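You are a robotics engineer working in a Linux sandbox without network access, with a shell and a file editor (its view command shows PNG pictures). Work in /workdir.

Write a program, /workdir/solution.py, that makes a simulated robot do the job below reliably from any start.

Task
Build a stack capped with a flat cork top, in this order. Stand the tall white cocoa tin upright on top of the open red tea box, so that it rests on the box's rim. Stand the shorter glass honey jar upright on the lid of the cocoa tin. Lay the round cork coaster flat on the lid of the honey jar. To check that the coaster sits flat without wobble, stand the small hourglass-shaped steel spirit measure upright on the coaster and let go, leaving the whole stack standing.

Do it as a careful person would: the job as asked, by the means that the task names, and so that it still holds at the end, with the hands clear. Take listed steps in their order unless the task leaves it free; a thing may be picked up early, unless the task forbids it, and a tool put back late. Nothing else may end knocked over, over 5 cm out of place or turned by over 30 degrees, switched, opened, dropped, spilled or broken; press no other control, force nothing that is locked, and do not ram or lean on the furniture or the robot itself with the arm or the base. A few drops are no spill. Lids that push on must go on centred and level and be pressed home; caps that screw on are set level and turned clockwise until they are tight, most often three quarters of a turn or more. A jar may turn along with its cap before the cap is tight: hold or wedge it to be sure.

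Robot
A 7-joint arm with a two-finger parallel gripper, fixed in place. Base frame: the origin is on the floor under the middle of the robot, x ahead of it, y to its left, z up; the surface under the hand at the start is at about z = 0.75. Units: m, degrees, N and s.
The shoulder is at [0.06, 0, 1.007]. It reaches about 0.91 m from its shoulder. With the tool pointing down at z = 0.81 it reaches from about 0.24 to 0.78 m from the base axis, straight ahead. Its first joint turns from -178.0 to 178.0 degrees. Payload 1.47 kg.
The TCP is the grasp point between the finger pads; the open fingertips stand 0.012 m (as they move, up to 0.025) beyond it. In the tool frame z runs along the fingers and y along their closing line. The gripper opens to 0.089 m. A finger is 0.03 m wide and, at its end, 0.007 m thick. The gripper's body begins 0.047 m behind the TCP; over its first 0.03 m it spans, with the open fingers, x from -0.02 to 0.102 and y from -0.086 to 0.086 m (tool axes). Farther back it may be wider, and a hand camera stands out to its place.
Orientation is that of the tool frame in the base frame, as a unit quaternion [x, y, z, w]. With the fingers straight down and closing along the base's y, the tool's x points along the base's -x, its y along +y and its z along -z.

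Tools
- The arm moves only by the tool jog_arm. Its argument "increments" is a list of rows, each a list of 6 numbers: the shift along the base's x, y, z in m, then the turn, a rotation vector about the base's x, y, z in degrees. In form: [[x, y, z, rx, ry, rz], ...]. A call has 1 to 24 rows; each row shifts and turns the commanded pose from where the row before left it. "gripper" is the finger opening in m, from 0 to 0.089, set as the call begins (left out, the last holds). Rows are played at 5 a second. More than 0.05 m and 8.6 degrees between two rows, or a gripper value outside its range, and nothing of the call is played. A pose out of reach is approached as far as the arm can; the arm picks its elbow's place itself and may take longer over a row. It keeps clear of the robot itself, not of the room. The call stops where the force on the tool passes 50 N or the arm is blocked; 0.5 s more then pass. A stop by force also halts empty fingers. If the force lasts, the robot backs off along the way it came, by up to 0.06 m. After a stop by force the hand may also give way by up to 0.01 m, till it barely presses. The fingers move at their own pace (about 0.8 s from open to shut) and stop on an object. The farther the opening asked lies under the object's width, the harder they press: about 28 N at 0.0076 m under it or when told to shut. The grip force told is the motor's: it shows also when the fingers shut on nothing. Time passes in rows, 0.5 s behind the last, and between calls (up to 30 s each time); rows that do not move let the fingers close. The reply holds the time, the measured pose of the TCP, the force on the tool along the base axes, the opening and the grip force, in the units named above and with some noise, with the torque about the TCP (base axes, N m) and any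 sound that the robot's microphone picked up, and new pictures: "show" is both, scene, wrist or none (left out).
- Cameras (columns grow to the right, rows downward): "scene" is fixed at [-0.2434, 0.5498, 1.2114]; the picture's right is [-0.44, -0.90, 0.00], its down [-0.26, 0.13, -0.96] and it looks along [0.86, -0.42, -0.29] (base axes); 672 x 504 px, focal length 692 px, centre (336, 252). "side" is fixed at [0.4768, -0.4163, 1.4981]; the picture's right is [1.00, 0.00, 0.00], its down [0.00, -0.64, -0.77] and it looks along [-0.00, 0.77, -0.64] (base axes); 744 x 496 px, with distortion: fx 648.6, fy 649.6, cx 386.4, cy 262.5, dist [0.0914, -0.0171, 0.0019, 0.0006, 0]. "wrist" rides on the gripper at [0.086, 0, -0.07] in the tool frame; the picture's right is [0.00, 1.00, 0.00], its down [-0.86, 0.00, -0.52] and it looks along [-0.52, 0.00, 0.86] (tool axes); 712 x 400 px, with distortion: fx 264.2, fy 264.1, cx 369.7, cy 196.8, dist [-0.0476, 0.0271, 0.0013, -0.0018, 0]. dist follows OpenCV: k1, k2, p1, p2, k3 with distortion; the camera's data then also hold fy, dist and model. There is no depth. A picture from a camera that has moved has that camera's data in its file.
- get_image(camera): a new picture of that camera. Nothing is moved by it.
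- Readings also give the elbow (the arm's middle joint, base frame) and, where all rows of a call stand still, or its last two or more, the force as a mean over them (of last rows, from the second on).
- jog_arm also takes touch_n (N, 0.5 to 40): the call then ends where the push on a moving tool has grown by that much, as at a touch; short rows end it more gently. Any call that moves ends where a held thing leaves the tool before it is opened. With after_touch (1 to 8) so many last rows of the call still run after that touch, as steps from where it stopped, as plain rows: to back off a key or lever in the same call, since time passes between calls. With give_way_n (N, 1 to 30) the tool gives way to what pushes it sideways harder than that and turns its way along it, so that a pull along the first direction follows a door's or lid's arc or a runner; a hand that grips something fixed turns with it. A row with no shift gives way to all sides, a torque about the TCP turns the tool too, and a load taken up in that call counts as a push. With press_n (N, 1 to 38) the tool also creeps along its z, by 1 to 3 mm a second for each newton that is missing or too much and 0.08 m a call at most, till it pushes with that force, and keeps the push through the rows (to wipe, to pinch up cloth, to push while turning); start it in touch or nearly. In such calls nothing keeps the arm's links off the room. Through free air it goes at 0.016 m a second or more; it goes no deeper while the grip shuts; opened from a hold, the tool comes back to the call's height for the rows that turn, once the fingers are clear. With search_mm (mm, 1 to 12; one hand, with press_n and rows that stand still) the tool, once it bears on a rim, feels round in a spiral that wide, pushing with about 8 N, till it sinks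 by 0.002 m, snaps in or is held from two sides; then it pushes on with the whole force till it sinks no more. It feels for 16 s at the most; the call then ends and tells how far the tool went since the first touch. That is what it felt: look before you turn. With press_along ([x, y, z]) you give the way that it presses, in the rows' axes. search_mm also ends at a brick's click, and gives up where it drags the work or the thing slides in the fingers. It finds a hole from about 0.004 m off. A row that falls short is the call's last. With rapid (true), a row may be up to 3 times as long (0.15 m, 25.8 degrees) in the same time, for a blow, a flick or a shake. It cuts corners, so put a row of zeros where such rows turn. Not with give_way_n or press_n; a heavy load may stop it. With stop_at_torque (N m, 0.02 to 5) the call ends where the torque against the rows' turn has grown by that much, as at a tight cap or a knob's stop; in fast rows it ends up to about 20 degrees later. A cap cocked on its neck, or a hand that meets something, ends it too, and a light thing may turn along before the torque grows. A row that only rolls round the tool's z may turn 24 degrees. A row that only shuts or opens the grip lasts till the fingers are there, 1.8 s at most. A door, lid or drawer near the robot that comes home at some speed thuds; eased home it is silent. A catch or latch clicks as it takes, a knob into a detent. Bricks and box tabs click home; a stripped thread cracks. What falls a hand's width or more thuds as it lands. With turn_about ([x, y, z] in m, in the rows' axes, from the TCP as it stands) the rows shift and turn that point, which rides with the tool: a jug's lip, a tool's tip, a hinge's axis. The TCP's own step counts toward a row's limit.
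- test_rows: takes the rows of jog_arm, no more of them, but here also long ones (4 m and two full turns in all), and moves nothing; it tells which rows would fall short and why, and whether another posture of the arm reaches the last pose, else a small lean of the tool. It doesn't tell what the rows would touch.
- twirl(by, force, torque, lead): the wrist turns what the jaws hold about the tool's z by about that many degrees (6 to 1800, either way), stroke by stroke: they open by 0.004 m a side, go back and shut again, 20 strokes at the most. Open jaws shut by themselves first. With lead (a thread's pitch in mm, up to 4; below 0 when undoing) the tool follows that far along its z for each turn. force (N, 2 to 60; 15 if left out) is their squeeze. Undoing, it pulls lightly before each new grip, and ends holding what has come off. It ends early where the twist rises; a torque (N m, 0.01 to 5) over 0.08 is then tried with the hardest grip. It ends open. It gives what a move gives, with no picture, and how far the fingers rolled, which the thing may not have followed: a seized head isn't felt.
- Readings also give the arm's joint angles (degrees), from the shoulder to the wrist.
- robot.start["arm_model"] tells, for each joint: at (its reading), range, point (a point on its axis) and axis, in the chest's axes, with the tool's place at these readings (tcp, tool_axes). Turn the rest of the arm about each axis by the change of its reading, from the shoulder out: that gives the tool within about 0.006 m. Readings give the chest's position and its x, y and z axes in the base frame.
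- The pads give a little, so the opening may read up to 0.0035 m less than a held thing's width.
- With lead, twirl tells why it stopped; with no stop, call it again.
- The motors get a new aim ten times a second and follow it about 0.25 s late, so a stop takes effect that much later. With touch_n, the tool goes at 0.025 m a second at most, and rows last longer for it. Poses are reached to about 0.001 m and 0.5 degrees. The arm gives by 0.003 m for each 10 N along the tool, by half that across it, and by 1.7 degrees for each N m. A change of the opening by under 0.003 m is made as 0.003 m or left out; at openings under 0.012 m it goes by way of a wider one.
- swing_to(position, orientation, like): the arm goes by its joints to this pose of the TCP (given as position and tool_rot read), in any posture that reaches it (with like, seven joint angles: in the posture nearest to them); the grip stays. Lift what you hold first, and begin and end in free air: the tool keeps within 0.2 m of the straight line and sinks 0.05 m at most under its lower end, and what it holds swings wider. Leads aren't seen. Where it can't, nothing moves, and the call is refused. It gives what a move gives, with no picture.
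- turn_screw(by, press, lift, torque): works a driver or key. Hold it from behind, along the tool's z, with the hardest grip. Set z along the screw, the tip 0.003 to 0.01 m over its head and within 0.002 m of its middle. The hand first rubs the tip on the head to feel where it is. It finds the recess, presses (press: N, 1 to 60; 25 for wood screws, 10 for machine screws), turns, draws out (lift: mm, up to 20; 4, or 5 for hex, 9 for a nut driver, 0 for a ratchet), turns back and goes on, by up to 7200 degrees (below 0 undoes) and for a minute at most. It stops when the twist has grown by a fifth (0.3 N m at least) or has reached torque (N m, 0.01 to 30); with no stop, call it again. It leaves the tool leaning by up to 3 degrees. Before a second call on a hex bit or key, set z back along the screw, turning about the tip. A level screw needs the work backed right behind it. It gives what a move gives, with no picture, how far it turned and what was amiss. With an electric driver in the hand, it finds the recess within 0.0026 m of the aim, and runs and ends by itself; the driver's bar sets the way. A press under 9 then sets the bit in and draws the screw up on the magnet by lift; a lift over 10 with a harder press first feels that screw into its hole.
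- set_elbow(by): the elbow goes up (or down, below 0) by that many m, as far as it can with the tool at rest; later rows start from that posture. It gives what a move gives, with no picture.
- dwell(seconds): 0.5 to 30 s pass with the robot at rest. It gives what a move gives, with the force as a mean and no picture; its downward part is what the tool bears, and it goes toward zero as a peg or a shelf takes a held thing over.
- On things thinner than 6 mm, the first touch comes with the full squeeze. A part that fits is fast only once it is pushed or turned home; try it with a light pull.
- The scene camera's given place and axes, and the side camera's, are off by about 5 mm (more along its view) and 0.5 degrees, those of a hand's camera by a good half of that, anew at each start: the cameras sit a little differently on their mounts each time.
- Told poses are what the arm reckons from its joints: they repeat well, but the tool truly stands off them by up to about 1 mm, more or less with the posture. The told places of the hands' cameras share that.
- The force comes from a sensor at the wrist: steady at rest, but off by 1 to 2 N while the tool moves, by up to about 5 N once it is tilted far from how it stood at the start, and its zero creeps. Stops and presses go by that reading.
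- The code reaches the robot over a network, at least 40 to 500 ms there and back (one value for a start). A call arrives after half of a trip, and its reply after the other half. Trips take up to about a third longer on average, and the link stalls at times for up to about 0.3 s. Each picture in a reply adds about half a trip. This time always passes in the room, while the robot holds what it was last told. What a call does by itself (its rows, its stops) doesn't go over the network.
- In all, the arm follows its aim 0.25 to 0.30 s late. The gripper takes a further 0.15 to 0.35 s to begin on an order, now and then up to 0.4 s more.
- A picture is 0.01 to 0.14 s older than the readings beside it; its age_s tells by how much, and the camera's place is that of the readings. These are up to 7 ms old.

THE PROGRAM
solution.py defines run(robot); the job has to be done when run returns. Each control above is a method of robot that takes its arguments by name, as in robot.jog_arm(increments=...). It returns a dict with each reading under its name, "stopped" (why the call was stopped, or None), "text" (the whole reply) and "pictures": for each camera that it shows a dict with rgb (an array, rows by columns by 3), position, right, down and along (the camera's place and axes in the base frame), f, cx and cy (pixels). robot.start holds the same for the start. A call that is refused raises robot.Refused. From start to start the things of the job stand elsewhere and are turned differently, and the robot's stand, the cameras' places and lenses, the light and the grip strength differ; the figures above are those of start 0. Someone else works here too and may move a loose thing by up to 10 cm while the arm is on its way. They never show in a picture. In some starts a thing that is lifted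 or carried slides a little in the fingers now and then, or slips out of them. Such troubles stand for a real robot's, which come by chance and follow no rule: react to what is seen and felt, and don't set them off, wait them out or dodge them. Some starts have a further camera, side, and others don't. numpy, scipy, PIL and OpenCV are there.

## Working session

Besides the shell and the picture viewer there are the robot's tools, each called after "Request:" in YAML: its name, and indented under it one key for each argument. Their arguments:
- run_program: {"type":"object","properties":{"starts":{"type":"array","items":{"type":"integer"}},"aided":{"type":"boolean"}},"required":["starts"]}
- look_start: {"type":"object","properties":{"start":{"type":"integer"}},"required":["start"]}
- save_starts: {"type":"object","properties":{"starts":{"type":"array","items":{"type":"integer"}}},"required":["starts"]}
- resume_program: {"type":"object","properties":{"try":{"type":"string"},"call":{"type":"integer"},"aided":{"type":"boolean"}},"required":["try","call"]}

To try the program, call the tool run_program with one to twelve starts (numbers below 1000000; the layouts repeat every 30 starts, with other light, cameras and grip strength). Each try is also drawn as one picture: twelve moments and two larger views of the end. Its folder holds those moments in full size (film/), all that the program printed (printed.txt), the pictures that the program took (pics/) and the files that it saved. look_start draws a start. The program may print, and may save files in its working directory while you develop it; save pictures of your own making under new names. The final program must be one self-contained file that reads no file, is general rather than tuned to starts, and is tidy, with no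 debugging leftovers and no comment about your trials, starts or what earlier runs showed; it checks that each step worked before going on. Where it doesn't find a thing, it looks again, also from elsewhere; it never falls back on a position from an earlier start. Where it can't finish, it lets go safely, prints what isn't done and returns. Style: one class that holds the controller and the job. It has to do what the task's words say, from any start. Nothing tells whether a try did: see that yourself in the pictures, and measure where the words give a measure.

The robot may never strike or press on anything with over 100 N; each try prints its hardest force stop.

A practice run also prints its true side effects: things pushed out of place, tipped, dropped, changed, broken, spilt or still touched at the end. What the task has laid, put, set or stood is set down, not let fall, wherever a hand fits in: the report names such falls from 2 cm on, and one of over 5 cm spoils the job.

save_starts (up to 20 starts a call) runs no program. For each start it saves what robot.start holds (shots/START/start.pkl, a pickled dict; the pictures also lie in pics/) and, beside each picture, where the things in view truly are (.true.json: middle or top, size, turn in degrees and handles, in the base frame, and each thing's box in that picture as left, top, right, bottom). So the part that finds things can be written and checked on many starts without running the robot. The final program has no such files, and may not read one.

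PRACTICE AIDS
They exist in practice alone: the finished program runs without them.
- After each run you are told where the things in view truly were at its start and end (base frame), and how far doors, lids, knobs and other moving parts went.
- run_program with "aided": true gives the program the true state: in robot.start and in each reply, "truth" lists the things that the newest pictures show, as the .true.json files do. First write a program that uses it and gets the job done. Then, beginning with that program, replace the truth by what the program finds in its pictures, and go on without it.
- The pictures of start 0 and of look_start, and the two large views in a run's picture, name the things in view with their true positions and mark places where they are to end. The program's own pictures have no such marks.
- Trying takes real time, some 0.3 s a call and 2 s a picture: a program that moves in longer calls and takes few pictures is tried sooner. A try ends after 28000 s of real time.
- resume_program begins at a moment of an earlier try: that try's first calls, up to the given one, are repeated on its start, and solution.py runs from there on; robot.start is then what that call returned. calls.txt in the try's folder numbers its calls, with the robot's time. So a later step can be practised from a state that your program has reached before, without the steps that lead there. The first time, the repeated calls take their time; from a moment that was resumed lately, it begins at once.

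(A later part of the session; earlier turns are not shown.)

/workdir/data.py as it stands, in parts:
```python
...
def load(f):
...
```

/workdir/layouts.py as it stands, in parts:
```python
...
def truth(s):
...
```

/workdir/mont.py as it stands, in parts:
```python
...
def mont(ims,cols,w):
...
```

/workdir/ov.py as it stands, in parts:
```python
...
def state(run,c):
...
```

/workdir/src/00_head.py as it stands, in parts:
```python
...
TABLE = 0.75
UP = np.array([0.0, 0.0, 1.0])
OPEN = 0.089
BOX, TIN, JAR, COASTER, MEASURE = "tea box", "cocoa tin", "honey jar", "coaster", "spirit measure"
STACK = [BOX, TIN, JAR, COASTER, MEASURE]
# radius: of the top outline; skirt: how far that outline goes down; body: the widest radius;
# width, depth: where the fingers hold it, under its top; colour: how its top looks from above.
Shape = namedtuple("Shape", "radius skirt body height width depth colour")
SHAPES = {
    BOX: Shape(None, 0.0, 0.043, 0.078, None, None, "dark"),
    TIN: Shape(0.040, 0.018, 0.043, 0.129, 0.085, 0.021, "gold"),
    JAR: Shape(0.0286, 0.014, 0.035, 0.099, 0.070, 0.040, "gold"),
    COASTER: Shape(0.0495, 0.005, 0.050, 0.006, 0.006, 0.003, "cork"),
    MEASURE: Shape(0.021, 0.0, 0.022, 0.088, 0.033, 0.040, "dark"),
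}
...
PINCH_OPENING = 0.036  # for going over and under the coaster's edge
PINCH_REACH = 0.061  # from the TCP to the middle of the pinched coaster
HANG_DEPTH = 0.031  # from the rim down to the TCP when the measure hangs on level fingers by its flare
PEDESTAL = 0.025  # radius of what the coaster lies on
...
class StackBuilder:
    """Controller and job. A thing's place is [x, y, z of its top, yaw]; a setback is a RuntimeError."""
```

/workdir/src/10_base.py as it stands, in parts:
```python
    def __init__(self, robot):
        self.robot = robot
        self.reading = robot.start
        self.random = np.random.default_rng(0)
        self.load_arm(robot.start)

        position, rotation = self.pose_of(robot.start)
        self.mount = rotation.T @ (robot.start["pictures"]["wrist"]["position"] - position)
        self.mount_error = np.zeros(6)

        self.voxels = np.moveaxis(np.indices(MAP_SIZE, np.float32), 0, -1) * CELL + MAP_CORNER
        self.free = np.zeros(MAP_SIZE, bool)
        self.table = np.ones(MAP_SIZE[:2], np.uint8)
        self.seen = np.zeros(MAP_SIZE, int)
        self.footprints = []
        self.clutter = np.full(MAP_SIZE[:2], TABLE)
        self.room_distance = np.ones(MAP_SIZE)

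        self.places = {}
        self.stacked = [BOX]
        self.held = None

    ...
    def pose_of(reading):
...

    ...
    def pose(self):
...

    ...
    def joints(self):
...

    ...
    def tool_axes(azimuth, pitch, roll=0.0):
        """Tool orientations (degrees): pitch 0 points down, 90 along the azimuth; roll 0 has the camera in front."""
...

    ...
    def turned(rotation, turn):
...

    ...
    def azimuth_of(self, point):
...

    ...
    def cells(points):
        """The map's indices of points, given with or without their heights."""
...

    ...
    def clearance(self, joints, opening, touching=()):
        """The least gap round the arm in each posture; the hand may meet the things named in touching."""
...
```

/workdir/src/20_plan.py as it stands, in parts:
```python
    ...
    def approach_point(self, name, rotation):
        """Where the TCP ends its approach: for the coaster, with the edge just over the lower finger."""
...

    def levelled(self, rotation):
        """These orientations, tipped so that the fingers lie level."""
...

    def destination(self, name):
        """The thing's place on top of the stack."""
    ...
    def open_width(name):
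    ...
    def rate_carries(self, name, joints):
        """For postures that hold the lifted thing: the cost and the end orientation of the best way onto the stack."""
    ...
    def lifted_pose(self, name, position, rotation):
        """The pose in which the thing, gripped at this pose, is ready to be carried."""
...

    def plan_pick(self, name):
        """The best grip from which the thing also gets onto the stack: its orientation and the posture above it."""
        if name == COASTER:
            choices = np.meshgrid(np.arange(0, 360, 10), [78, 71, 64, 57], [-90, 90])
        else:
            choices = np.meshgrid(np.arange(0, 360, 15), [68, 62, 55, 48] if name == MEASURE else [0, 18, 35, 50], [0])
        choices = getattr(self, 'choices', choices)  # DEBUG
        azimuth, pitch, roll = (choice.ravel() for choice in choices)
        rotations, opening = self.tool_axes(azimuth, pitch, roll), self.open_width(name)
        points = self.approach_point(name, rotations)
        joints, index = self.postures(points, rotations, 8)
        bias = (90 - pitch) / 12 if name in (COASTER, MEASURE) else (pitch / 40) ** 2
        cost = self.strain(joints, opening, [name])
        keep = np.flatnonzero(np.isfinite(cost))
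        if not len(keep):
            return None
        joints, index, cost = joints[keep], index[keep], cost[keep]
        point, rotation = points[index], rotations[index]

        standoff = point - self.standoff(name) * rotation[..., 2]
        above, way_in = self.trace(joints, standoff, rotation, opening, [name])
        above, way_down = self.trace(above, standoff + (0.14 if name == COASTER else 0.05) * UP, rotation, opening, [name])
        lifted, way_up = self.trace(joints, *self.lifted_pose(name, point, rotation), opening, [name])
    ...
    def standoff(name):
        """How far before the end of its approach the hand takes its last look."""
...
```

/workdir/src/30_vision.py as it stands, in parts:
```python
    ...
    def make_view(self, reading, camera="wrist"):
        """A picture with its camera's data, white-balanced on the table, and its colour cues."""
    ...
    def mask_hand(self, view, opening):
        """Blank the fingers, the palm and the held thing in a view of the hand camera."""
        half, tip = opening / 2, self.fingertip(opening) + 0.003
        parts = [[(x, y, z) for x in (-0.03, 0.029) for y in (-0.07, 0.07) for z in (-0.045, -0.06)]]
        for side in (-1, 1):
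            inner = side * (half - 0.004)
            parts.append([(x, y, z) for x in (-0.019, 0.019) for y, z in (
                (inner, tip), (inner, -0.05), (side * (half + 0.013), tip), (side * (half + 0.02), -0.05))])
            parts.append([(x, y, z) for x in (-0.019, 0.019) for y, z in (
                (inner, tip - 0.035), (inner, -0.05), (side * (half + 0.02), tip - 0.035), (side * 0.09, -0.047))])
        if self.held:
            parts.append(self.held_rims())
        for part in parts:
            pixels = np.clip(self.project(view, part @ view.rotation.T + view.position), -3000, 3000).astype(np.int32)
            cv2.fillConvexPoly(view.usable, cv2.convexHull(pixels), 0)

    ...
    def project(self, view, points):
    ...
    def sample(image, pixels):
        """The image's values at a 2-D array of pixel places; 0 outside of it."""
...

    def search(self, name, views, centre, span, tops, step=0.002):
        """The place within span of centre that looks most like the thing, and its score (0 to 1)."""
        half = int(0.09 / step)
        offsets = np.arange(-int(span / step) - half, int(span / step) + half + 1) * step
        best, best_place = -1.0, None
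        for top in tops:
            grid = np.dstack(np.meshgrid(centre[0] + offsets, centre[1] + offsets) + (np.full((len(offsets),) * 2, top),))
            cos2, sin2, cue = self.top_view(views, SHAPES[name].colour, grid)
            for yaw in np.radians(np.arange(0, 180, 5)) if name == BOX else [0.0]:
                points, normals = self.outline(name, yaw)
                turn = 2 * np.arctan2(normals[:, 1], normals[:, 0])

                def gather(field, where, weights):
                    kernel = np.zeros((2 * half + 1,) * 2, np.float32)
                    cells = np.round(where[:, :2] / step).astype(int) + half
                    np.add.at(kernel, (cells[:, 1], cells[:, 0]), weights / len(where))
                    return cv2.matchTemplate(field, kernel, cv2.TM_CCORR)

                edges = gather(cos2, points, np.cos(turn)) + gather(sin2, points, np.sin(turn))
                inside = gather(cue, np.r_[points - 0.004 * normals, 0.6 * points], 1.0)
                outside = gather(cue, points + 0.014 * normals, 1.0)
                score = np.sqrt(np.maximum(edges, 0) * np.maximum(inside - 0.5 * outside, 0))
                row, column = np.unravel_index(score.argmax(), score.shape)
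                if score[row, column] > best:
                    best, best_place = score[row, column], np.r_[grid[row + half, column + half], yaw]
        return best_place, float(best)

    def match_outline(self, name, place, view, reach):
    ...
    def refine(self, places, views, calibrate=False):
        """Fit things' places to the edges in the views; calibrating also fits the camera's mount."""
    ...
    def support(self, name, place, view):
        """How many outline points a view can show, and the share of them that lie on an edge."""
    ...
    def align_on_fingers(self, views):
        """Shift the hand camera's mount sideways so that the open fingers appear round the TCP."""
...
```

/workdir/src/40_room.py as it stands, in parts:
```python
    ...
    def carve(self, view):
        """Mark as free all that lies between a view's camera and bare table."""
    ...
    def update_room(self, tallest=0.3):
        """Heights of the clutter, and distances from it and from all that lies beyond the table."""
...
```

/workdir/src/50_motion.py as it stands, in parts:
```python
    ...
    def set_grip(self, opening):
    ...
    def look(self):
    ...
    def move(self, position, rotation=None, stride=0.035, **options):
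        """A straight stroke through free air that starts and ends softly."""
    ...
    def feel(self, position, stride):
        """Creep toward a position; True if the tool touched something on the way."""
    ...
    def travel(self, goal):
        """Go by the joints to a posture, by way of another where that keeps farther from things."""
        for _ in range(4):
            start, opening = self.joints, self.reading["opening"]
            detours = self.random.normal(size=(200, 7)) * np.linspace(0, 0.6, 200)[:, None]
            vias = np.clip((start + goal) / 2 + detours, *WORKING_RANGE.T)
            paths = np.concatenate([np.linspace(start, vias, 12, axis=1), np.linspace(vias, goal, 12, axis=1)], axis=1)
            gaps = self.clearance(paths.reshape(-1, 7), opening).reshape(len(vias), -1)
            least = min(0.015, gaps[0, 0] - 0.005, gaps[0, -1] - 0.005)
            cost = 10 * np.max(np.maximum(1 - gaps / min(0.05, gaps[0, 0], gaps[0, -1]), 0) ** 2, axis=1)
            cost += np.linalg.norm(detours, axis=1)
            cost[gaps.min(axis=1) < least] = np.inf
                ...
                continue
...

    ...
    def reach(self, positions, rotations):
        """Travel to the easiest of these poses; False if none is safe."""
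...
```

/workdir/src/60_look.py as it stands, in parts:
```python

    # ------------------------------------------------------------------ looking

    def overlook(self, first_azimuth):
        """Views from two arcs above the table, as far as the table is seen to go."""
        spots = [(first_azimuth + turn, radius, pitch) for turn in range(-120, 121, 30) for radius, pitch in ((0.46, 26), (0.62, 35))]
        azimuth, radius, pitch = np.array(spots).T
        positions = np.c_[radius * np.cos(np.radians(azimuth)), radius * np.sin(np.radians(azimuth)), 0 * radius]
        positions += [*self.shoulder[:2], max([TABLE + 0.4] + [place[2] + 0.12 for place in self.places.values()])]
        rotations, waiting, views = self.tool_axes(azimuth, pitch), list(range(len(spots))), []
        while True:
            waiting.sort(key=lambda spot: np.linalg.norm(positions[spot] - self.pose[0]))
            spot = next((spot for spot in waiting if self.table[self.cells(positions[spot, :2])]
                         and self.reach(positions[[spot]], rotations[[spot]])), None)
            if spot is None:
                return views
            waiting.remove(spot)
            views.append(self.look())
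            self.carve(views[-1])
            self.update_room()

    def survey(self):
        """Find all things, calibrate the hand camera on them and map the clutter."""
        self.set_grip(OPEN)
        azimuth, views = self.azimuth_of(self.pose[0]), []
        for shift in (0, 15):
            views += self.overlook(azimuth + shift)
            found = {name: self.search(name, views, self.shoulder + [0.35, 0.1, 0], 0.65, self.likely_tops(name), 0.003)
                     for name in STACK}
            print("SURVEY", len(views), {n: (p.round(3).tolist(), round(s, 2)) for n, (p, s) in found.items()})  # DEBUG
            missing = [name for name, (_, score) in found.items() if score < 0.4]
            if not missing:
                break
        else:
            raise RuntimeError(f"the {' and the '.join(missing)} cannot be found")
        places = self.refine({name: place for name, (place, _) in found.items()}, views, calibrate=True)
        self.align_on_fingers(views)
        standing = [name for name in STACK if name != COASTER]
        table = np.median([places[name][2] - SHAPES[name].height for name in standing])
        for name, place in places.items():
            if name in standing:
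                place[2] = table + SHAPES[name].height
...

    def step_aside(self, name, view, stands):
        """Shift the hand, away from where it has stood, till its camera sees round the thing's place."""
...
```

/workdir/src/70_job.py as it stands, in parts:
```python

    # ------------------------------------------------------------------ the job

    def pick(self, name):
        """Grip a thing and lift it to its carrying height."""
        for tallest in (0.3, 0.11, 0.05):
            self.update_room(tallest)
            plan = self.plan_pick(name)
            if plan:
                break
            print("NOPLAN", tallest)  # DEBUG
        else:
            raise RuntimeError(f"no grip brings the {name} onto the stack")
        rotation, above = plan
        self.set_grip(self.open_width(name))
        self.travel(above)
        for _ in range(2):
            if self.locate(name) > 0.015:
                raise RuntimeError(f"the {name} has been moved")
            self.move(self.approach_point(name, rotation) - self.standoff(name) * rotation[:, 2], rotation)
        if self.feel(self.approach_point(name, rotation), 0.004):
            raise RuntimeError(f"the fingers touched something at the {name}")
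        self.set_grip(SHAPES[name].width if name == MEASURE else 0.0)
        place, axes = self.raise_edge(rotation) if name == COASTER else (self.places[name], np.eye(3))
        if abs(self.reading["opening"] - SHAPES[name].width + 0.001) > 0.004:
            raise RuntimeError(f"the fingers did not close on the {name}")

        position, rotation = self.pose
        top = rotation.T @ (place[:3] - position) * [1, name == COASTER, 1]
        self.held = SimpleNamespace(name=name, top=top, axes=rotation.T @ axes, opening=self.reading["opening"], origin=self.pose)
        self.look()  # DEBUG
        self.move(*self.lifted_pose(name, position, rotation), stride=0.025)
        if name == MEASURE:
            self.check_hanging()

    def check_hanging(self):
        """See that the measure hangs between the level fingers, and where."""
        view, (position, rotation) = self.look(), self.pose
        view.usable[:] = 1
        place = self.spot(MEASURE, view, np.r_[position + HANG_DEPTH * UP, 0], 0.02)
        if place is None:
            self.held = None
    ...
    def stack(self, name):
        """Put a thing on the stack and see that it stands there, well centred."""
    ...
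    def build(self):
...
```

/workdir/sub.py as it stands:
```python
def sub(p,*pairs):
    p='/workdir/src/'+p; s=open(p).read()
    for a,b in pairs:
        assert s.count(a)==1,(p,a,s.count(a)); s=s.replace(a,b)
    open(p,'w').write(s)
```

View /workdir/view/a.jpg

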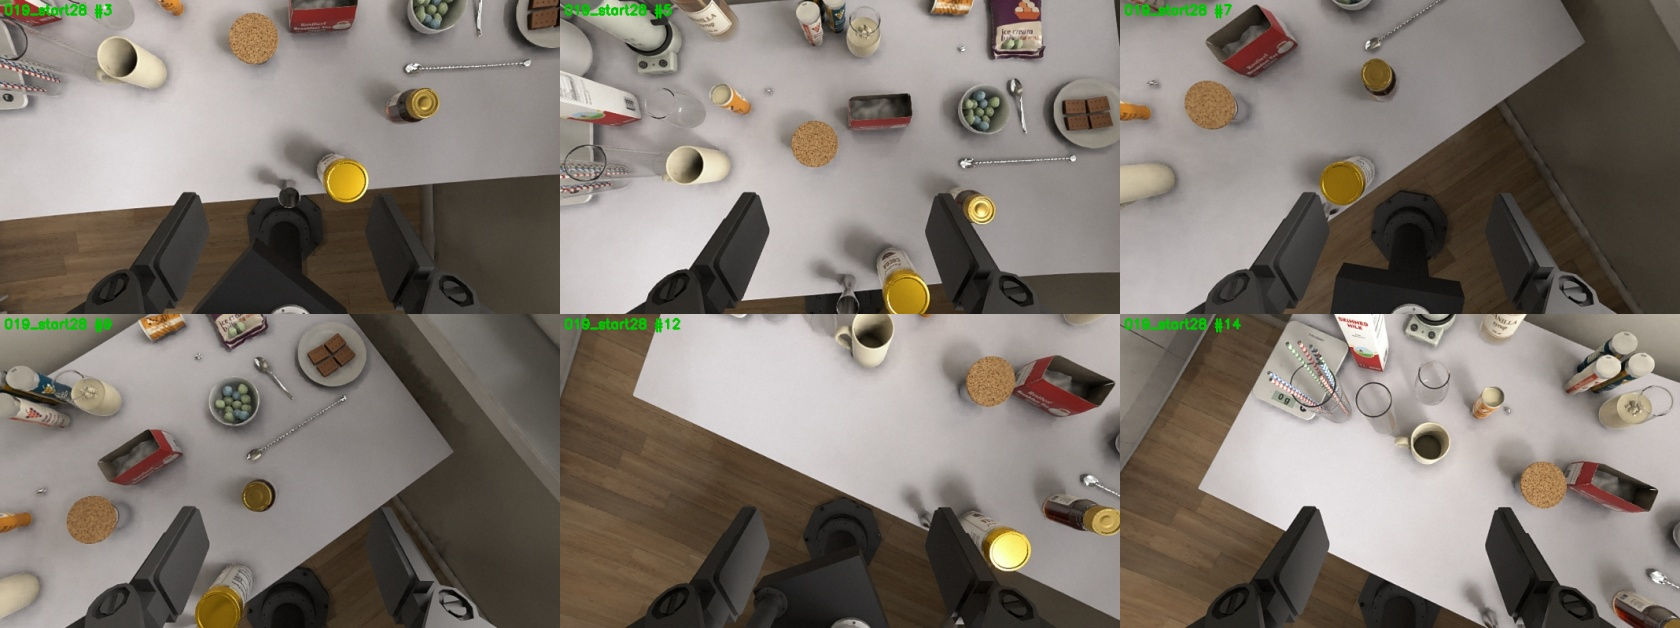

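```bash
cd /workdir && cat layouts.py | head -20; cat > t18.py <<'E'
import pickle,glob,re,sys,numpy as np,dev
from layouts import truth
KEY={'tea box':'tea box','cocoa tin':'tin lid','honey jar':'jar lid','coaster':'coaster','spirit measure':'spirit measure'}
for d in sorted(sum([glob.glob('runs/%s_*'%a) for a in sys.argv[1:]],[])):
    s=int(d.split('start')[1]); th=truth(s%30); t=open(d+'/dbg.txt').read(); out=[]
    for n,k in KEY.items():
        P=[np.array(x.split(),float) for x in re.findall(r'NOTE %s \[(.*?)\]'%n,t)]
        out.append('%3.0f/%-3.0f'%tuple(np.linalg.norm(p[:2]-th[k]['centre'][:2])*1000 for p in (P+P)[:2]) if P else '-')
    print(d[5:].ljust(13),*out)
E
python3 t18.py 013 019
```

```text
import pickle,json,numpy as np
def truth(s):
    th={}
    import glob
    for f in glob.glob(f'shots/{s}/pics/*.true.json'):
        for x in json.load(open(f))['things']:
            k=x['name']
            if k=='lid': k='tin lid' if x['size'][0]>0.07 else 'jar lid'
            th[k]=x
    return th
if __name__=='__main__':
  for s in range(30):
    th=truth(s); c=np.array(th['coaster']['centre'][:2]); a=np.radians(th['coaster']['yaw']+90)
    R=np.array([[np.cos(a),np.sin(a)],[-np.sin(a),np.cos(a)]])
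    f=lambda p: np.round(R@(np.array(p[:2])-c),2).tolist()
    print(s,'sh',f([0.06,0]),'box',f(th['tea box']['centre']),'meas',f(th['spirit measure']['centre']),'tin',f(th['cocoa tin']['centre']),'jar',f(th['honey jar']['centre']))
  done=set()
  for s in range(40):
    th=truth(s); c=np.array(th['coaster']['centre'][:2]); a=np.radians(th['coaster']['yaw']+90)
    R=np.array([[np.cos(a),np.sin(a)],[-np.sin(a),np.cos(a)]])
013_start11     1/2     1/1     1/1     0/0     1/1  
013_start12     2/2     0/1     1/1     0/1     0/0  
013_start13     1/0     1/1     1/1     1/0     1/1  
013_start14     1/3     1/2     2/1     1/1     2/0  
013_start15     2/2     1/1     2/1     1/2     1/0  
013_start16     2/1     1/1     1/2     1/1     0/1  
013_start17     4/4     2/0     2/1     2/1     2/1  
013_start4      1/1     1/1     1/0     0/0     1/1  
013_start5      1/1     1/0     1/1     1/2     1/1  
013_start6      4/2     2/1     3/1     2/3     1/1  
013_start7      2/2     1/1     2/0     2/2     1/1  
013_start9      3/5     1/1     2/1     2/1     2/1  
019_start18     3/3     2/2     3/3     3/2     3/3  
019_start19     0/3     1/0     1/1     1/0     1/1  
019_start20     3/4     2/2     2/1     2/0     1/2  
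019_start21     3/2     2/2     2/1     2/1     2/1  
019_start22     2/2     2/2     2/2     2/1     2/1  
019_start23     3/2     3/3     3/2     3/3     3/3  
019_start24     3/4     2/2     3/1     2/1     3/2  
019_start25     0/3     1/1     1/1     1/2     2/1  
019_start26     3/2     2/3     2/1     2/1     3/2  
019_start27     2/3     3/2     3/2     3/2     2/2  
019_start28     1/2     1/0     0/0     1/3   413/412
019_start29     1/2     1/1     1/0     1/1     1/0  
```

```bash
cd /workdir && cat >> src/30_vision.py <<'E'

    def find_hanging(self, view):
        """The middle of the rim and the axis of a measure hanging on the fingers, in the tool frame, and a score."""
        x, y, z, lean = np.mgrid[-4:4.1, -1:1.1, -24:20.1, -32:33:2].reshape(4, -1, 1)
        middle = np.stack([HANG_DEPTH + x / 1000, y / 1000, z / 1000], axis=-1)
        axis = np.stack([np.cos(np.radians(lean)), 0 * lean, np.sin(np.radians(lean))], axis=-1)
        angle = np.linspace(0, 2 * np.pi, 33)[:, None]
        rim = middle + SHAPES[MEASURE].radius * (np.cos(angle) * [0, 1, 0] + np.sin(angle) * np.cross(axis, [0, 1, 0]))
        pixels = self.project(view, rim @ view.rotation.T + view.position)
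        chord = np.diff(pixels[..., 0] + 1j * pixels[..., 1])
        grey = cv2.GaussianBlur(view.rgb.mean(axis=2), (0, 0), 0.8)
        slope = cv2.Sobel(grey, -1, 1, 0, scale=0.125) + 1j * cv2.Sobel(grey, -1, 0, 1, scale=0.125)
        tensor = cv2.GaussianBlur(np.dstack([(slope ** 2).real, (slope ** 2).imag, np.abs(slope) ** 2]), (0, 0), 1.0)
        cos2, sin2, energy = np.moveaxis(self.sample(tensor, pixels[:, 1:].reshape(len(rim) // 3, -1, 2)).reshape(len(rim), -1, 3), -1, 0)
        tangent = chord + np.roll(chord, -1, axis=1)
        score = np.mean(-((cos2 - 1j * sin2) * (tangent / np.abs(tangent)) ** 2).real / (energy + 0.025 ** 2), axis=1)
        best = score.argmax()
        return middle[best, 0], axis[best, 0], score[best]
E
cat > t19.py <<'E'
import pickle,glob,re,sys,types,time,cv2,numpy as np,dev
from mont import mont
m=dev.build(); ims=[]
for d in sorted(glob.glob('runs/019_*')+glob.glob('runs/018_*')):
    st,log,_=pickle.load(open(d+'/log.pkl','rb')); b=m.StackBuilder(types.SimpleNamespace(start=st)); out=[]; neg=[]
    for c,(k,a,r,s) in enumerate(log,1):
        if 'wrist' not in r['pictures']: continue
        b.mount_error=s['mount_error']; lev=abs(b.pose_of(r)[1][2,2])<.1
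        if s['held'] and s['held'].name==m.MEASURE and lev:
            if len(out)>2: continue
            v=b.make_view(r); t=time.time(); p,ax,sc=b.find_hanging(v); out.append('%s %.0f %.2f'%((p*1000).round().astype(int),np.degrees(np.arcsin(ax[2])),sc))
            if len(out)==1:
                an=np.linspace(0,7,40)[:,None]; rim=p+.021*(np.cos(an)*[0,1,0]+np.sin(an)*np.cross(ax,[0,1,0])); im=cv2.resize(r['pictures']['wrist']['rgb'][...,::-1],None,fx=2,fy=2)
                for q in b.project(v,rim@v.rotation.T+v.position): cv2.circle(im,tuple((2*q+.5).round().astype(int).tolist()),1,(0,255,0),-1)
                x,y=(2*v.centre).astype(int); ims.append(im[y-80:y+320,x-200:x+200].copy())
        elif not s['held'] and c>70 and len(neg)<3 and len(s['stacked'])<4: neg.append(round(float(b.find_hanging(b.make_view(r))[2]),2))
    print(d[5:],*out,neg)
print(time.time()-t)
cv2.imwrite('view/a.jpg',mont(ims,6,300))
E
python3 t19.py
```

```text
018_start17 [ 32  -1 -11] -10 0.88 [31 -1 -9] -6 0.92 [30 -1 -8] -4 0.90 [0.3]
019_start18 [ 33   0 -12] -6 0.72 [ 33   1 -11] -6 0.93 [ 33   1 -11] -6 0.91 [0.28]
019_start19 [ 33   0 -10] -8 0.82 [ 33   0 -10] -4 0.82 [ 33   0 -10] -2 0.85 [0.71, 0.93]
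019_start20 [32  0 -8] -4 0.91 [32  0 -8] -4 0.94 [30  0 -6] -6 0.94 [0.36]
019_start21 [ 32   0 -12] -4 0.93 [ 32   0 -11] -8 0.91 [ 32   0 -11] -4 0.85 [0.24]
019_start22 [ 34   0 -10] -10 0.89 [34  0 -9] -8 0.94 [33  0 -8] -10 0.92 [0.66]
019_start23 [ 34  -1 -13] -6 0.75 [ 32   0 -10] -8 0.90 [ 33   0 -11] -6 0.91 [0.64]
019_start24 [ 33   0 -11] -8 0.92 [32  1 -9] -6 0.92 [ 32   1 -10] -6 0.93 [0.22]
019_start25 [ 35   0 -13] -14 0.82 [0.44]
019_start26 [ 33   1 -10] -8 0.80 [33  0 -9] -6 0.83 [ 34   1 -10] -6 0.82 [0.27, 0.17]
019_start27 [ 35   1 -16] -6 0.86 [0.24]
019_start28 [0.21]
019_start29 [ 33   1 -11] -6 0.78 [32  0 -8] -6 0.93 [31  0 -7] -6 0.93 [0.91]
0.12945151329040527
```

View /workdir/view/a.jpg

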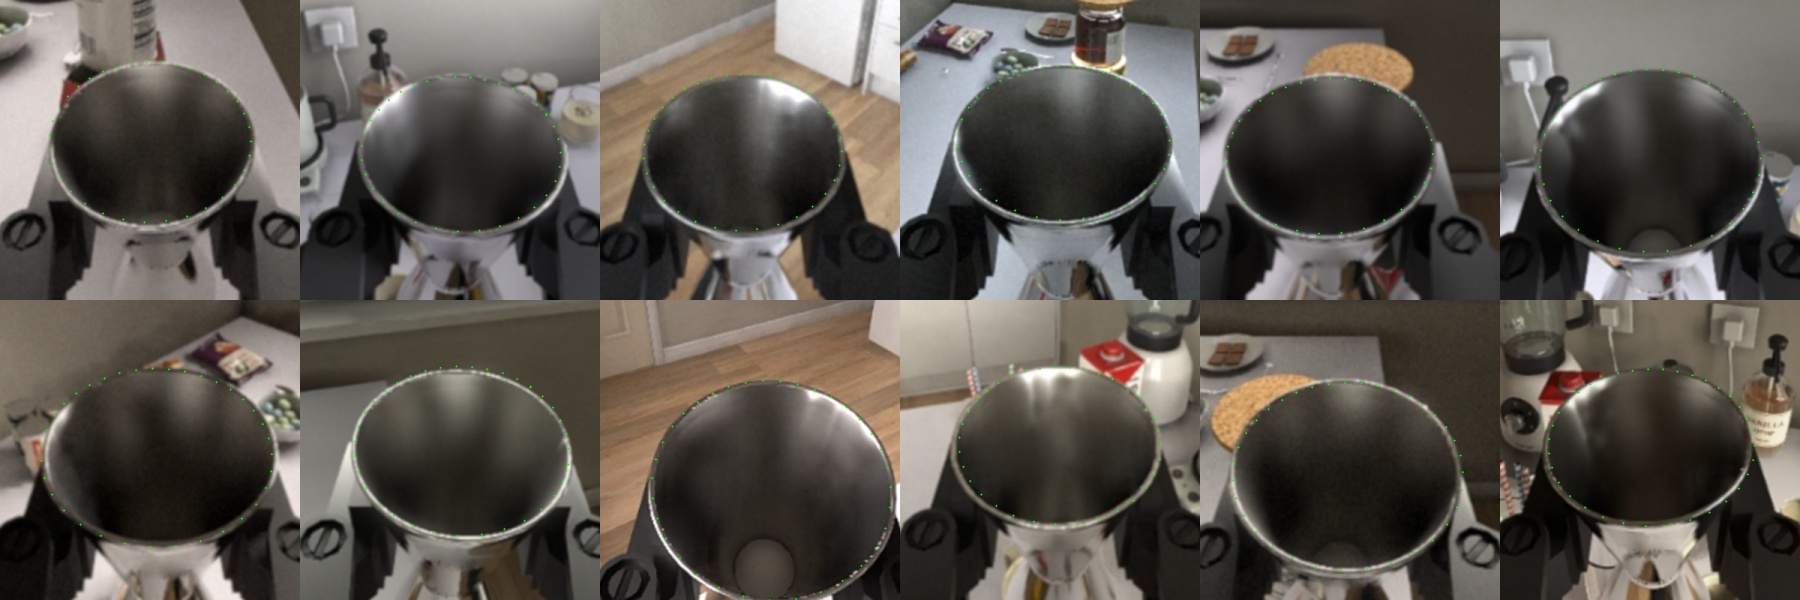

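```bash
cd /workdir && python3 - <<'E'
from sub import sub
sub('30_vision.py',
("(side * 0.09, -0.047))])","(side * (0.06 + 0.34 * opening), -0.047))])"),
("for y in (-0.07, 0.07) for z in (-0.045, -0.06)]]","for y in (-0.06, 0.06) for z in (-0.045, -0.06)]]"))
E
cat > t20.py <<'E'
import sys,cv2,numpy as np
from ov import *
ims=[]
for run,c in (('019_start18',102),('019_start18',74),('019_start18',51),('019_start28',84)):
    b,r=state(run,c)
    while 'wrist' not in r['pictures']: c+=1; b,r=state(run,c)
    v=b.make_view(r); im=r['pictures']['wrist']['rgb'][...,::-1].copy()
    cs,_=cv2.findContours(1-v.usable,cv2.RETR_LIST,cv2.CHAIN_APPROX_SIMPLE); cv2.drawContours(im,cs,-1,(0,255,0),1); ims.append(im)
cv2.imwrite('view/a.jpg',mont(ims,2,640))
E
python3 t20.py
```

```text
(no output)
```

View /workdir/view/a.jpg

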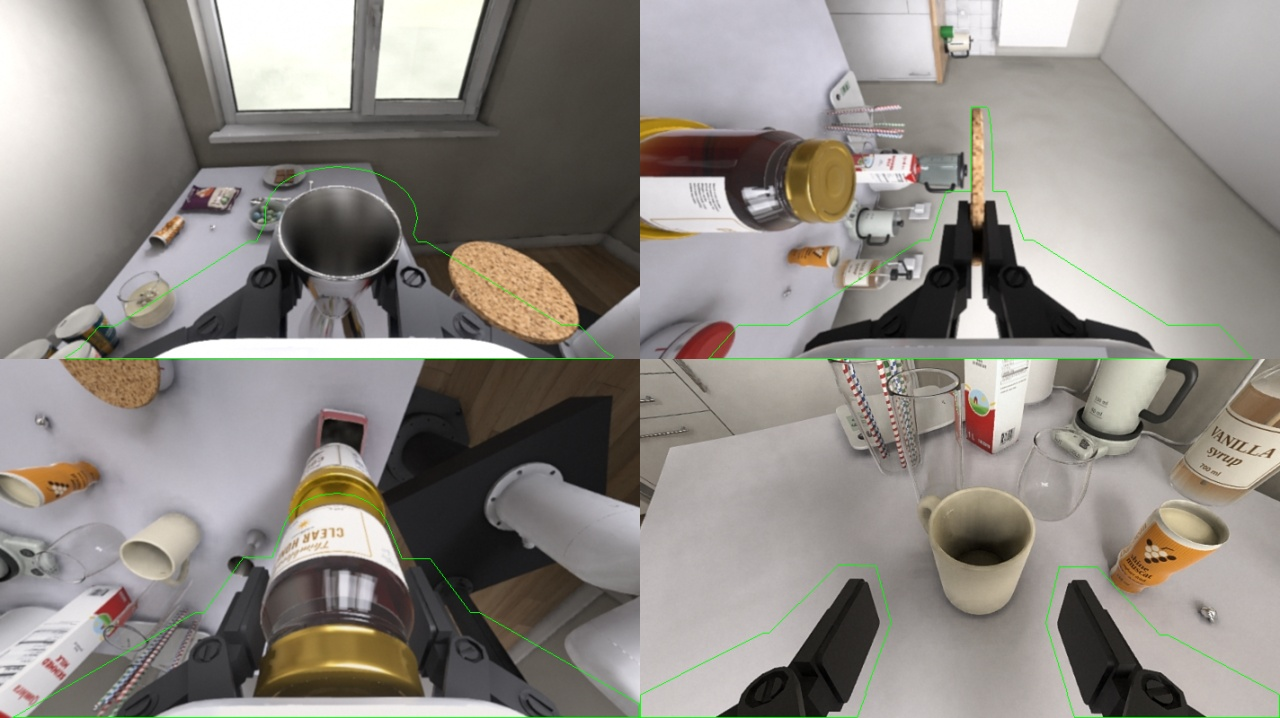

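```bash
cd /workdir && python3 - <<'E'
from sub import sub
sub('30_vision.py',
("(inner, tip - 0.035), (inner, -0.05), (side * (half + 0.02), tip - 0.035), (side * (0.06 + 0.34 * opening), -0.047))])",
 "(inner, -0.05), (side * (half + 0.018), tip - 0.043), (side * (half + 0.038), -0.047))])"),
("for y in (-0.06, 0.06) for z in (-0.045, -0.06)]]","for y in (-0.05, 0.05) for z in (-0.047, -0.06)]]"),
("x, y, z, lean = np.mgrid[-4:4.1, -1:1.1, -24:20.1, -32:33:2]","x, y, z, lean = np.mgrid[-4:4.1, -1:1.1, -26:20.1, -32:33:2]"),
('''    def search(self, name, views, centre, span, tops, step=0.002):
        """The place within span of centre that looks most like the thing, and its score (0 to 1)."""
''','''    def search(self, name, views, centre, span, tops, step=0.002):
        """The few places within span of centre that look most like the thing, the best first."""
'''),
("        best, best_place = -1.0, None\n","        best, poses = np.zeros((len(offsets) - 2 * half,) * 2), np.zeros((len(offsets) - 2 * half,) * 2 + (2,))\n"),
('''                row, column = np.unravel_index(score.argmax(), score.shape)
                if score[row, column] > best:
                    best, best_place = score[row, column], np.r_[grid[row + half, column + half], yaw]
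        return best_place, float(best)
''','''                poses[score > best] = top, yaw
                best = np.maximum(best, score)
        peaks = np.argwhere((best == ndimage.maximum_filter(best, half)) & (best > max(0.2, 0.5 * best.max())))
        peaks = sorted(map(tuple, peaks), key=lambda peak: -best[peak])[:4]
        print("PEAKS", name, [round(best[peak], 2).item() for peak in peaks])  # DEBUG
        return [np.r_[grid[row + half, column + half, :2], poses[row, column]] for row, column in peaks]
'''))
sub('00_head.py',
('''# width, depth: where the fingers hold it, under its top; colour: how its top looks from above.
Shape = namedtuple("Shape", "radius skirt body height width depth colour")''','''# width, depth: the fingers' opening on it and how far under its top they hold it;
# colour: how its top looks from above; proof: the share of its outline that a picture has to show.
Shape = namedtuple("Shape", "radius skirt body height width depth colour proof")'''),
('None, None, "dark")','None, None, "dark", 0.55)'),('0.021, "gold")','0.021, "gold", 0.55)'),('0.040, "gold")','0.040, "gold", 0.55)'),
('"cork")','"cork", 0.65)'),('0.040, "dark")','0.040, "dark", 0.72)'),("HANG_DEPTH = 0.031","HANG_DEPTH = 0.033"))
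s=open('src/60_look.py').read()
a=s.index("    def step_aside(")
head='''
    # ------------------------------------------------------------------ looking

    def overlook(self, first_azimuth):
        """Views from three arcs above the table, as far as the table is seen to go."""
        azimuth, radius, pitch = np.array([(first_azimuth + turn, *arc) for turn in range(-120, 121, 30)
                                           for arc in ((0.33, 22), (0.46, 26), (0.62, 35))]).T
        positions = np.c_[radius * np.cos(np.radians(azimuth)), radius * np.sin(np.radians(azimuth)), 0 * radius]
        positions += [*self.shoulder[:2], max([TABLE + 0.4] + [place[2] + 0.12 for place in self.places.values()])]
        rotations, waiting, views = self.tool_axes(azimuth, pitch), list(range(len(positions))), []
        while True:
            waiting.sort(key=lambda spot: np.linalg.norm(positions[spot] - self.pose[0]))
            near_table = ndimage.maximum_filter(self.table, 9)
            spot = next((spot for spot in waiting if near_table[self.cells(positions[spot, :2])]
                         and self.reach(positions[[spot]], rotations[[spot]])), None)
            if spot is None:
                return views
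            waiting.remove(spot)
            views.append(self.look())
            self.carve(views[-1])
            self.update_room()

    def candidates(self, name, views):
        """Places on the table where the views may show the thing; the coaster may lie on something."""
        tops = TABLE + SHAPES[name].height + (np.arange(0, 0.12, 0.01) if name == COASTER else np.zeros(1))
        return self.search(name, views, self.shoulder + [0.35, 0.1, 0], 0.65, tops, 0.003)

    def survey(self):
        """Map the clutter, find all things and calibrate the hand camera on them."""
        self.set_grip(OPEN)
        views = self.overlook(self.azimuth_of(self.pose[0]))
        found = {name: self.candidates(name, views) for name in STACK}
        places = self.refine({name: places[0] for name, places in found.items() if places}, views, calibrate=True)
        self.align_on_fingers(views)
        for name, place in places.items():
            shares = sorted(share for sought, share in (self.support(name, place, view) for view in views) if sought > 30)
            print("SURVEY", len(views), name, place.round(4), np.round(shares[-3:], 2))  # DEBUG
            if len(shares) > 1 and shares[-2] > SHAPES[name].proof:
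                self.note(name, place)
        for name in STACK:
            if name not in self.places:
                self.find(name, views)

    def find(self, name, views=()):
        """Seek a thing all over the table, and look at each likely place from close above."""
        self.places.pop(name, None)
        self.set_grip(OPEN)
        for attempt in range(2):
            if attempt or not views:
                views = self.overlook(self.azimuth_of(self.pose[0]) + 15 * attempt)
            for guess in self.candidates(name, views):
                place = self.spot(name, self.look(), guess, 0.02) if self.look_down_on(guess) else None
                if place is not None:
                    return self.note(name, place)
        raise RuntimeError(f"the {name} cannot be found")

    def look_down_on(self, place):
        """Bring the hand camera over a place; False if it cannot get there."""
        azimuth, pitch, height = (part.ravel() for part in np.meshgrid(np.arange(0, 360, 30), [20, 35, 50], [0.22, 0.3]))
        rotations = self.tool_axes(azimuth, pitch)
        sight = rotations @ self.sight
        return self.reach(place[:3] - height[:, None] * sight - rotations @ self.mount, rotations)

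    def note(self, name, place):
        print("NOTE", name, place.round(4), "t", self.reading["time"])  # DEBUG
        self.places[name] = place
        self.footprints.append((name, place))

    def spot(self, name, view, known, span, slack=0.0):
        """The thing's place within span of a known one, or None; a sighting within slack confirms the known one."""
        shape, best, best_share = SHAPES[name], None, 0.0
        for searching in (False, True):
            for guess in self.search(name, [view], known, span, [known[2]])[:2] if searching else [known]:
                place = self.refine({name: guess}, [view])[name]
                sought, share = self.support(name, place, view)
                print("SPOT", name, ((place - known) * 1000).round(1), sought, round(share, 2), "searched" * searching)  # DEBUG
                if sought >= (36 if name == BOX else 22) and share > best_share:
                    best, best_share = place, share
            if best_share > 0.8:
                break
        if best is not None and np.linalg.norm(best[:2] - known[:2]) < slack:
            return known if best_share > shape.proof * (0.55 if shape.colour == "gold" else 1) else None
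        return best if best_share > shape.proof else None

    def locate(self, name, span=0.13, slack=0.0):
        """Bring a thing's place up to date, from here or else from nearby; gives how far it has moved, or None."""
        before, stands = self.places[name], []
        while True:
            view = self.look()
            place = self.spot(name, view, before, span, slack)
            if place is not None:
                self.note(name, place)
                self.carve(view)
                return np.linalg.norm(place[:2] - before[:2])
            stands.append(view.position)
            if len(stands) > 3 or not self.step_aside(name, view, stands):
                return None

'''
open('src/60_look.py','w').write(head+s[a:])
sub('10_base.py',("        self.mount_error = np.zeros(6)\n",'''        self.sight = rotation.T @ robot.start["pictures"]["wrist"]["along"]
        self.mount_error = np.zeros(6)
'''))
open('src/70_job.py','w').write('''
    # ------------------------------------------------------------------ the job

    def approach(self, name):
        """Bring the open fingers round a thing; gives the tool's orientation there."""
        for _ in range(4):
            rotation, above = self.plan_pick(name)
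            self.set_grip(self.open_width(name))
            self.travel(above)
            for _ in range(2):
                moved = self.locate(name)
                if moved is None or moved > 0.015:
                    break
                self.move(self.approach_point(name, rotation) - self.standoff(name) * rotation[:, 2], rotation)
            else:
                if self.feel(self.approach_point(name, rotation), 0.004):
                    raise RuntimeError(f"the fingers touched something at the {name}")
                return rotation
            print("MOVED", name, moved)  # DEBUG
            if moved is None:
                self.find(name)
        raise RuntimeError(f"the {name} does not keep its place")

    def pick(self, name):
        """Grip a thing and lift it to its carrying height."""
        rotation = self.approach(name)
        self.set_grip(SHAPES[name].width if name == MEASURE else 0.0)
        place, axes = self.raise_edge(rotation) if name == COASTER else (self.places[name], np.eye(3))
        if abs(self.reading["opening"] - SHAPES[name].width + 0.001) > 0.004:
            raise RuntimeError(f"the fingers did not close on the {name}")

        position, rotation = self.pose
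        self.held = SimpleNamespace(name=name, opening=self.reading["opening"], axes=rotation.T @ axes,
                                    top=rotation.T @ (place[:3] - position) * [1, name == COASTER, 1],
                                    origin=self.pose, lifted=self.lifted_pose(name, position, rotation))
        self.move(*self.held.lifted, stride=0.025)
        if name == MEASURE:
            self.check_hanging()

    def raise_edge(self, rotation):
        """Raise the pinched edge of the coaster till it lies along the fingers; gives its place and axes."""
        place, fingers, level = self.places[COASTER], rotation[:, 2], self.levelled(rotation)
        axes = rotation @ level.T
        pivot = place[:3] - SHAPES[COASTER].height * UP + PEDESTAL * level[:, 2]
        top = pivot + axes @ (place[:3] - pivot)
        self.move(top - SHAPES[COASTER].depth * axes[:, 2] - PINCH_REACH * fingers, stride=0.008)
        return np.r_[top, 0], axes

    def check_hanging(self):
        """See that the measure hangs on the fingers, and how."""
        top, axis, score = self.find_hanging(self.look())
        print("HANG", top, axis.round(2), round(score, 2))  # DEBUG
        if score < 0.55:
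            raise RuntimeError(f"the {MEASURE} is not seen in the fingers")
        self.held.top, self.held.axes = top, np.c_[np.cross([0, 1, 0], axis), [0, 1, 0], axis]

    def hold_point(self, rotation):
        """Where the TCP is when the foot of the held thing stands on the middle of the stack."""
        foot = self.held.top - SHAPES[self.held.name].height * self.held.axes[:, 2]
        return self.places[self.stacked[-1]][:3] - rotation @ foot

    def carry(self, name):
        """Carry the held thing over the stack, wherever that is seen to be."""
        height, base = self.pose[0][2], self.stacked[-1]
        for _ in range(3):
            cost, rotations = self.rate_carries(name, self.joints[None])
            if not np.isfinite(cost[0]):
                raise RuntimeError(f"the {name} cannot be brought over the {base}")
            self.move(np.r_[self.hold_point(rotations[0])[:2], height], rotations[0])
            moved = self.locate(base, slack=0.006)
            if moved is None:
                raise RuntimeError(f"the {base} is not where it was")
            if moved < 0.015:
                return self.move(np.r_[self.hold_point(rotations[0])[:2], height], rotations[0])
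        raise RuntimeError(f"the {base} does not keep its place")

    def put(self, name):
        """Lower the held thing onto the stack and let go."""
        if name == MEASURE:
            self.check_hanging()
            position, rotation = self.pose
            lean = np.cross(rotation @ self.held.axes[:, 2], UP)
            if np.linalg.norm(lean) > 0.18:
                self.move(position, self.turned(rotation, 0.8 * lean))
                self.check_hanging()
        rotation = self.pose[1]
        goal = self.hold_point(rotation)
        self.move(goal + 0.035 * UP, rotation)
        self.lower(goal)
        self.places[name] = self.destination(name)
        self.let_go()

    def lower(self, goal):
        """Lower the held thing till it stands. A touch above the goal counts once it repeats."""
        touched = np.inf
        for _ in range(5):
            if not self.feel(goal - 0.008 * UP, 0.0016):
                if self.held.name == MEASURE:  # it rises off the fingers as it lands, so nothing is felt
                    return
                raise RuntimeError(f"the {self.held.name} found nothing to stand on")
            height = self.pose[0][2]
            print("TOUCH", round(height - goal[2], 4), self.reading["wrist_force"])  # DEBUG
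            if height < goal[2] + 0.003 or height > touched - 0.001:
                return
            touched = height
        raise RuntimeError(f"the {self.held.name} does not come to rest")

    def let_go(self):
        """Open the fingers and draw them back till the camera has the thing in view."""
        name, self.held = self.held.name, None
        self.set_grip(0.018 if name == COASTER else OPEN)
        position, rotation = self.pose
        self.move(position - (self.standoff(name) + 0.015) * rotation[:, 2], stride=0.02)
        if name in (COASTER, MEASURE):
            self.move(self.pose[0] + (0.12 if name == COASTER else 0.07) * UP)

    def stack(self, name):
        """Put a thing on the stack and see that it stands there, well centred."""
        self.pick(name)
        self.carry(name)
        self.put(name)
        offset = self.locate(name, 0.05)
        if offset is None:
            self.find(name)
            raise RuntimeError(f"the {name} did not stay on the stack")
        if offset > 0.014:
            raise RuntimeError(f"the {name} stands off centre")
        self.stacked.append(name)

    def recover(self):
        """Put back what is held, and get the hand into free air."""
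        if self.held:
            position, rotation = self.held.origin
            self.move(*self.held.lifted)
            self.move(position + 0.03 * UP, rotation, stride=0.025)
            self.feel(position - (0 if self.held.name == MEASURE else 0.01) * UP, 0.003)
            self.let_go()
        elif self.clearance(self.joints[None], self.reading["opening"])[0] < 0.01:
            position, rotation = self.pose
            self.set_grip(OPEN if abs(rotation[2, 1]) < 0.5 else PINCH_OPENING)
            self.move(position - 0.08 * rotation[:, 2])

    def persist(self, step, *arguments):
        """Try a step up to four times; True if it worked."""
        for _ in range(4):
            try:
                step(*arguments)
                return True
            except (RuntimeError, self.robot.Refused) as setback:
                print(f"Setback: {setback}.")
            try:
                self.recover()
            except (RuntimeError, self.robot.Refused) as setback:
                print(f"Setback: {setback}.")
                if self.held:
                    break
        return False

    def build(self):
        if self.places: return all(self.persist(self.stack, name) for name in STACK[len(self.stacked):]) or print("Not done")  # DEBUG
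        if self.persist(self.survey) and all(self.persist(self.stack, name) for name in STACK[1:]):
            print("The stack stands.")
        else:
            print("Not done: stacking the " + ", the ".join(STACK[len(self.stacked):]) + ".")


def run(robot):
    StackBuilder(robot).build()
''')
sub('20_plan.py',
('''    def plan_pick(self, name):
        """The best grip from which the thing also gets onto the stack: its orientation and the posture above it."""
''','''    def plan_pick(self, name):
        """The best grip from which the thing also gets onto the stack: its orientation and the posture above it.

        What the pictures left unseen counts as tall at first, and as less so if that leaves no way.
        """
        for tallest in (0.3, 0.11, 0.05):
            self.update_room(tallest)
            plan = self.best_grip(name)
            if plan:
                return plan
            print("NOPLAN", tallest)  # DEBUG
        raise RuntimeError(f"no grip brings the {name} onto the stack")

    def best_grip(self, name):
'''))
sub('70_job.py',('''        for _ in range(4):
            rotation, above = self.plan_pick(name)
''','''        for _ in range(4):
            if name not in self.places:
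                self.find(name)
            rotation, above = self.plan_pick(name)
'''),('''            if moved is None:
                self.find(name)
        raise''','''            if moved is None:
                del self.places[name]
        raise'''),('''            self.find(name)
            raise RuntimeError(f"the {name} did not stay''','''            del self.places[name]
            raise RuntimeError(f"the {name} did not stay'''))
E
sed -i 's/("Setback","CRASH"/("MOVED","Setback","CRASH"/; s/(\x27Setback\x27,\x27CRASH\x27/(\x27MOVED\x27,\x27NOPLAN\x27,\x27Setback\x27,\x27CRASH\x27/' dev.py; python3 dev.py; python3 t20.py
```

```text
(no output)
```

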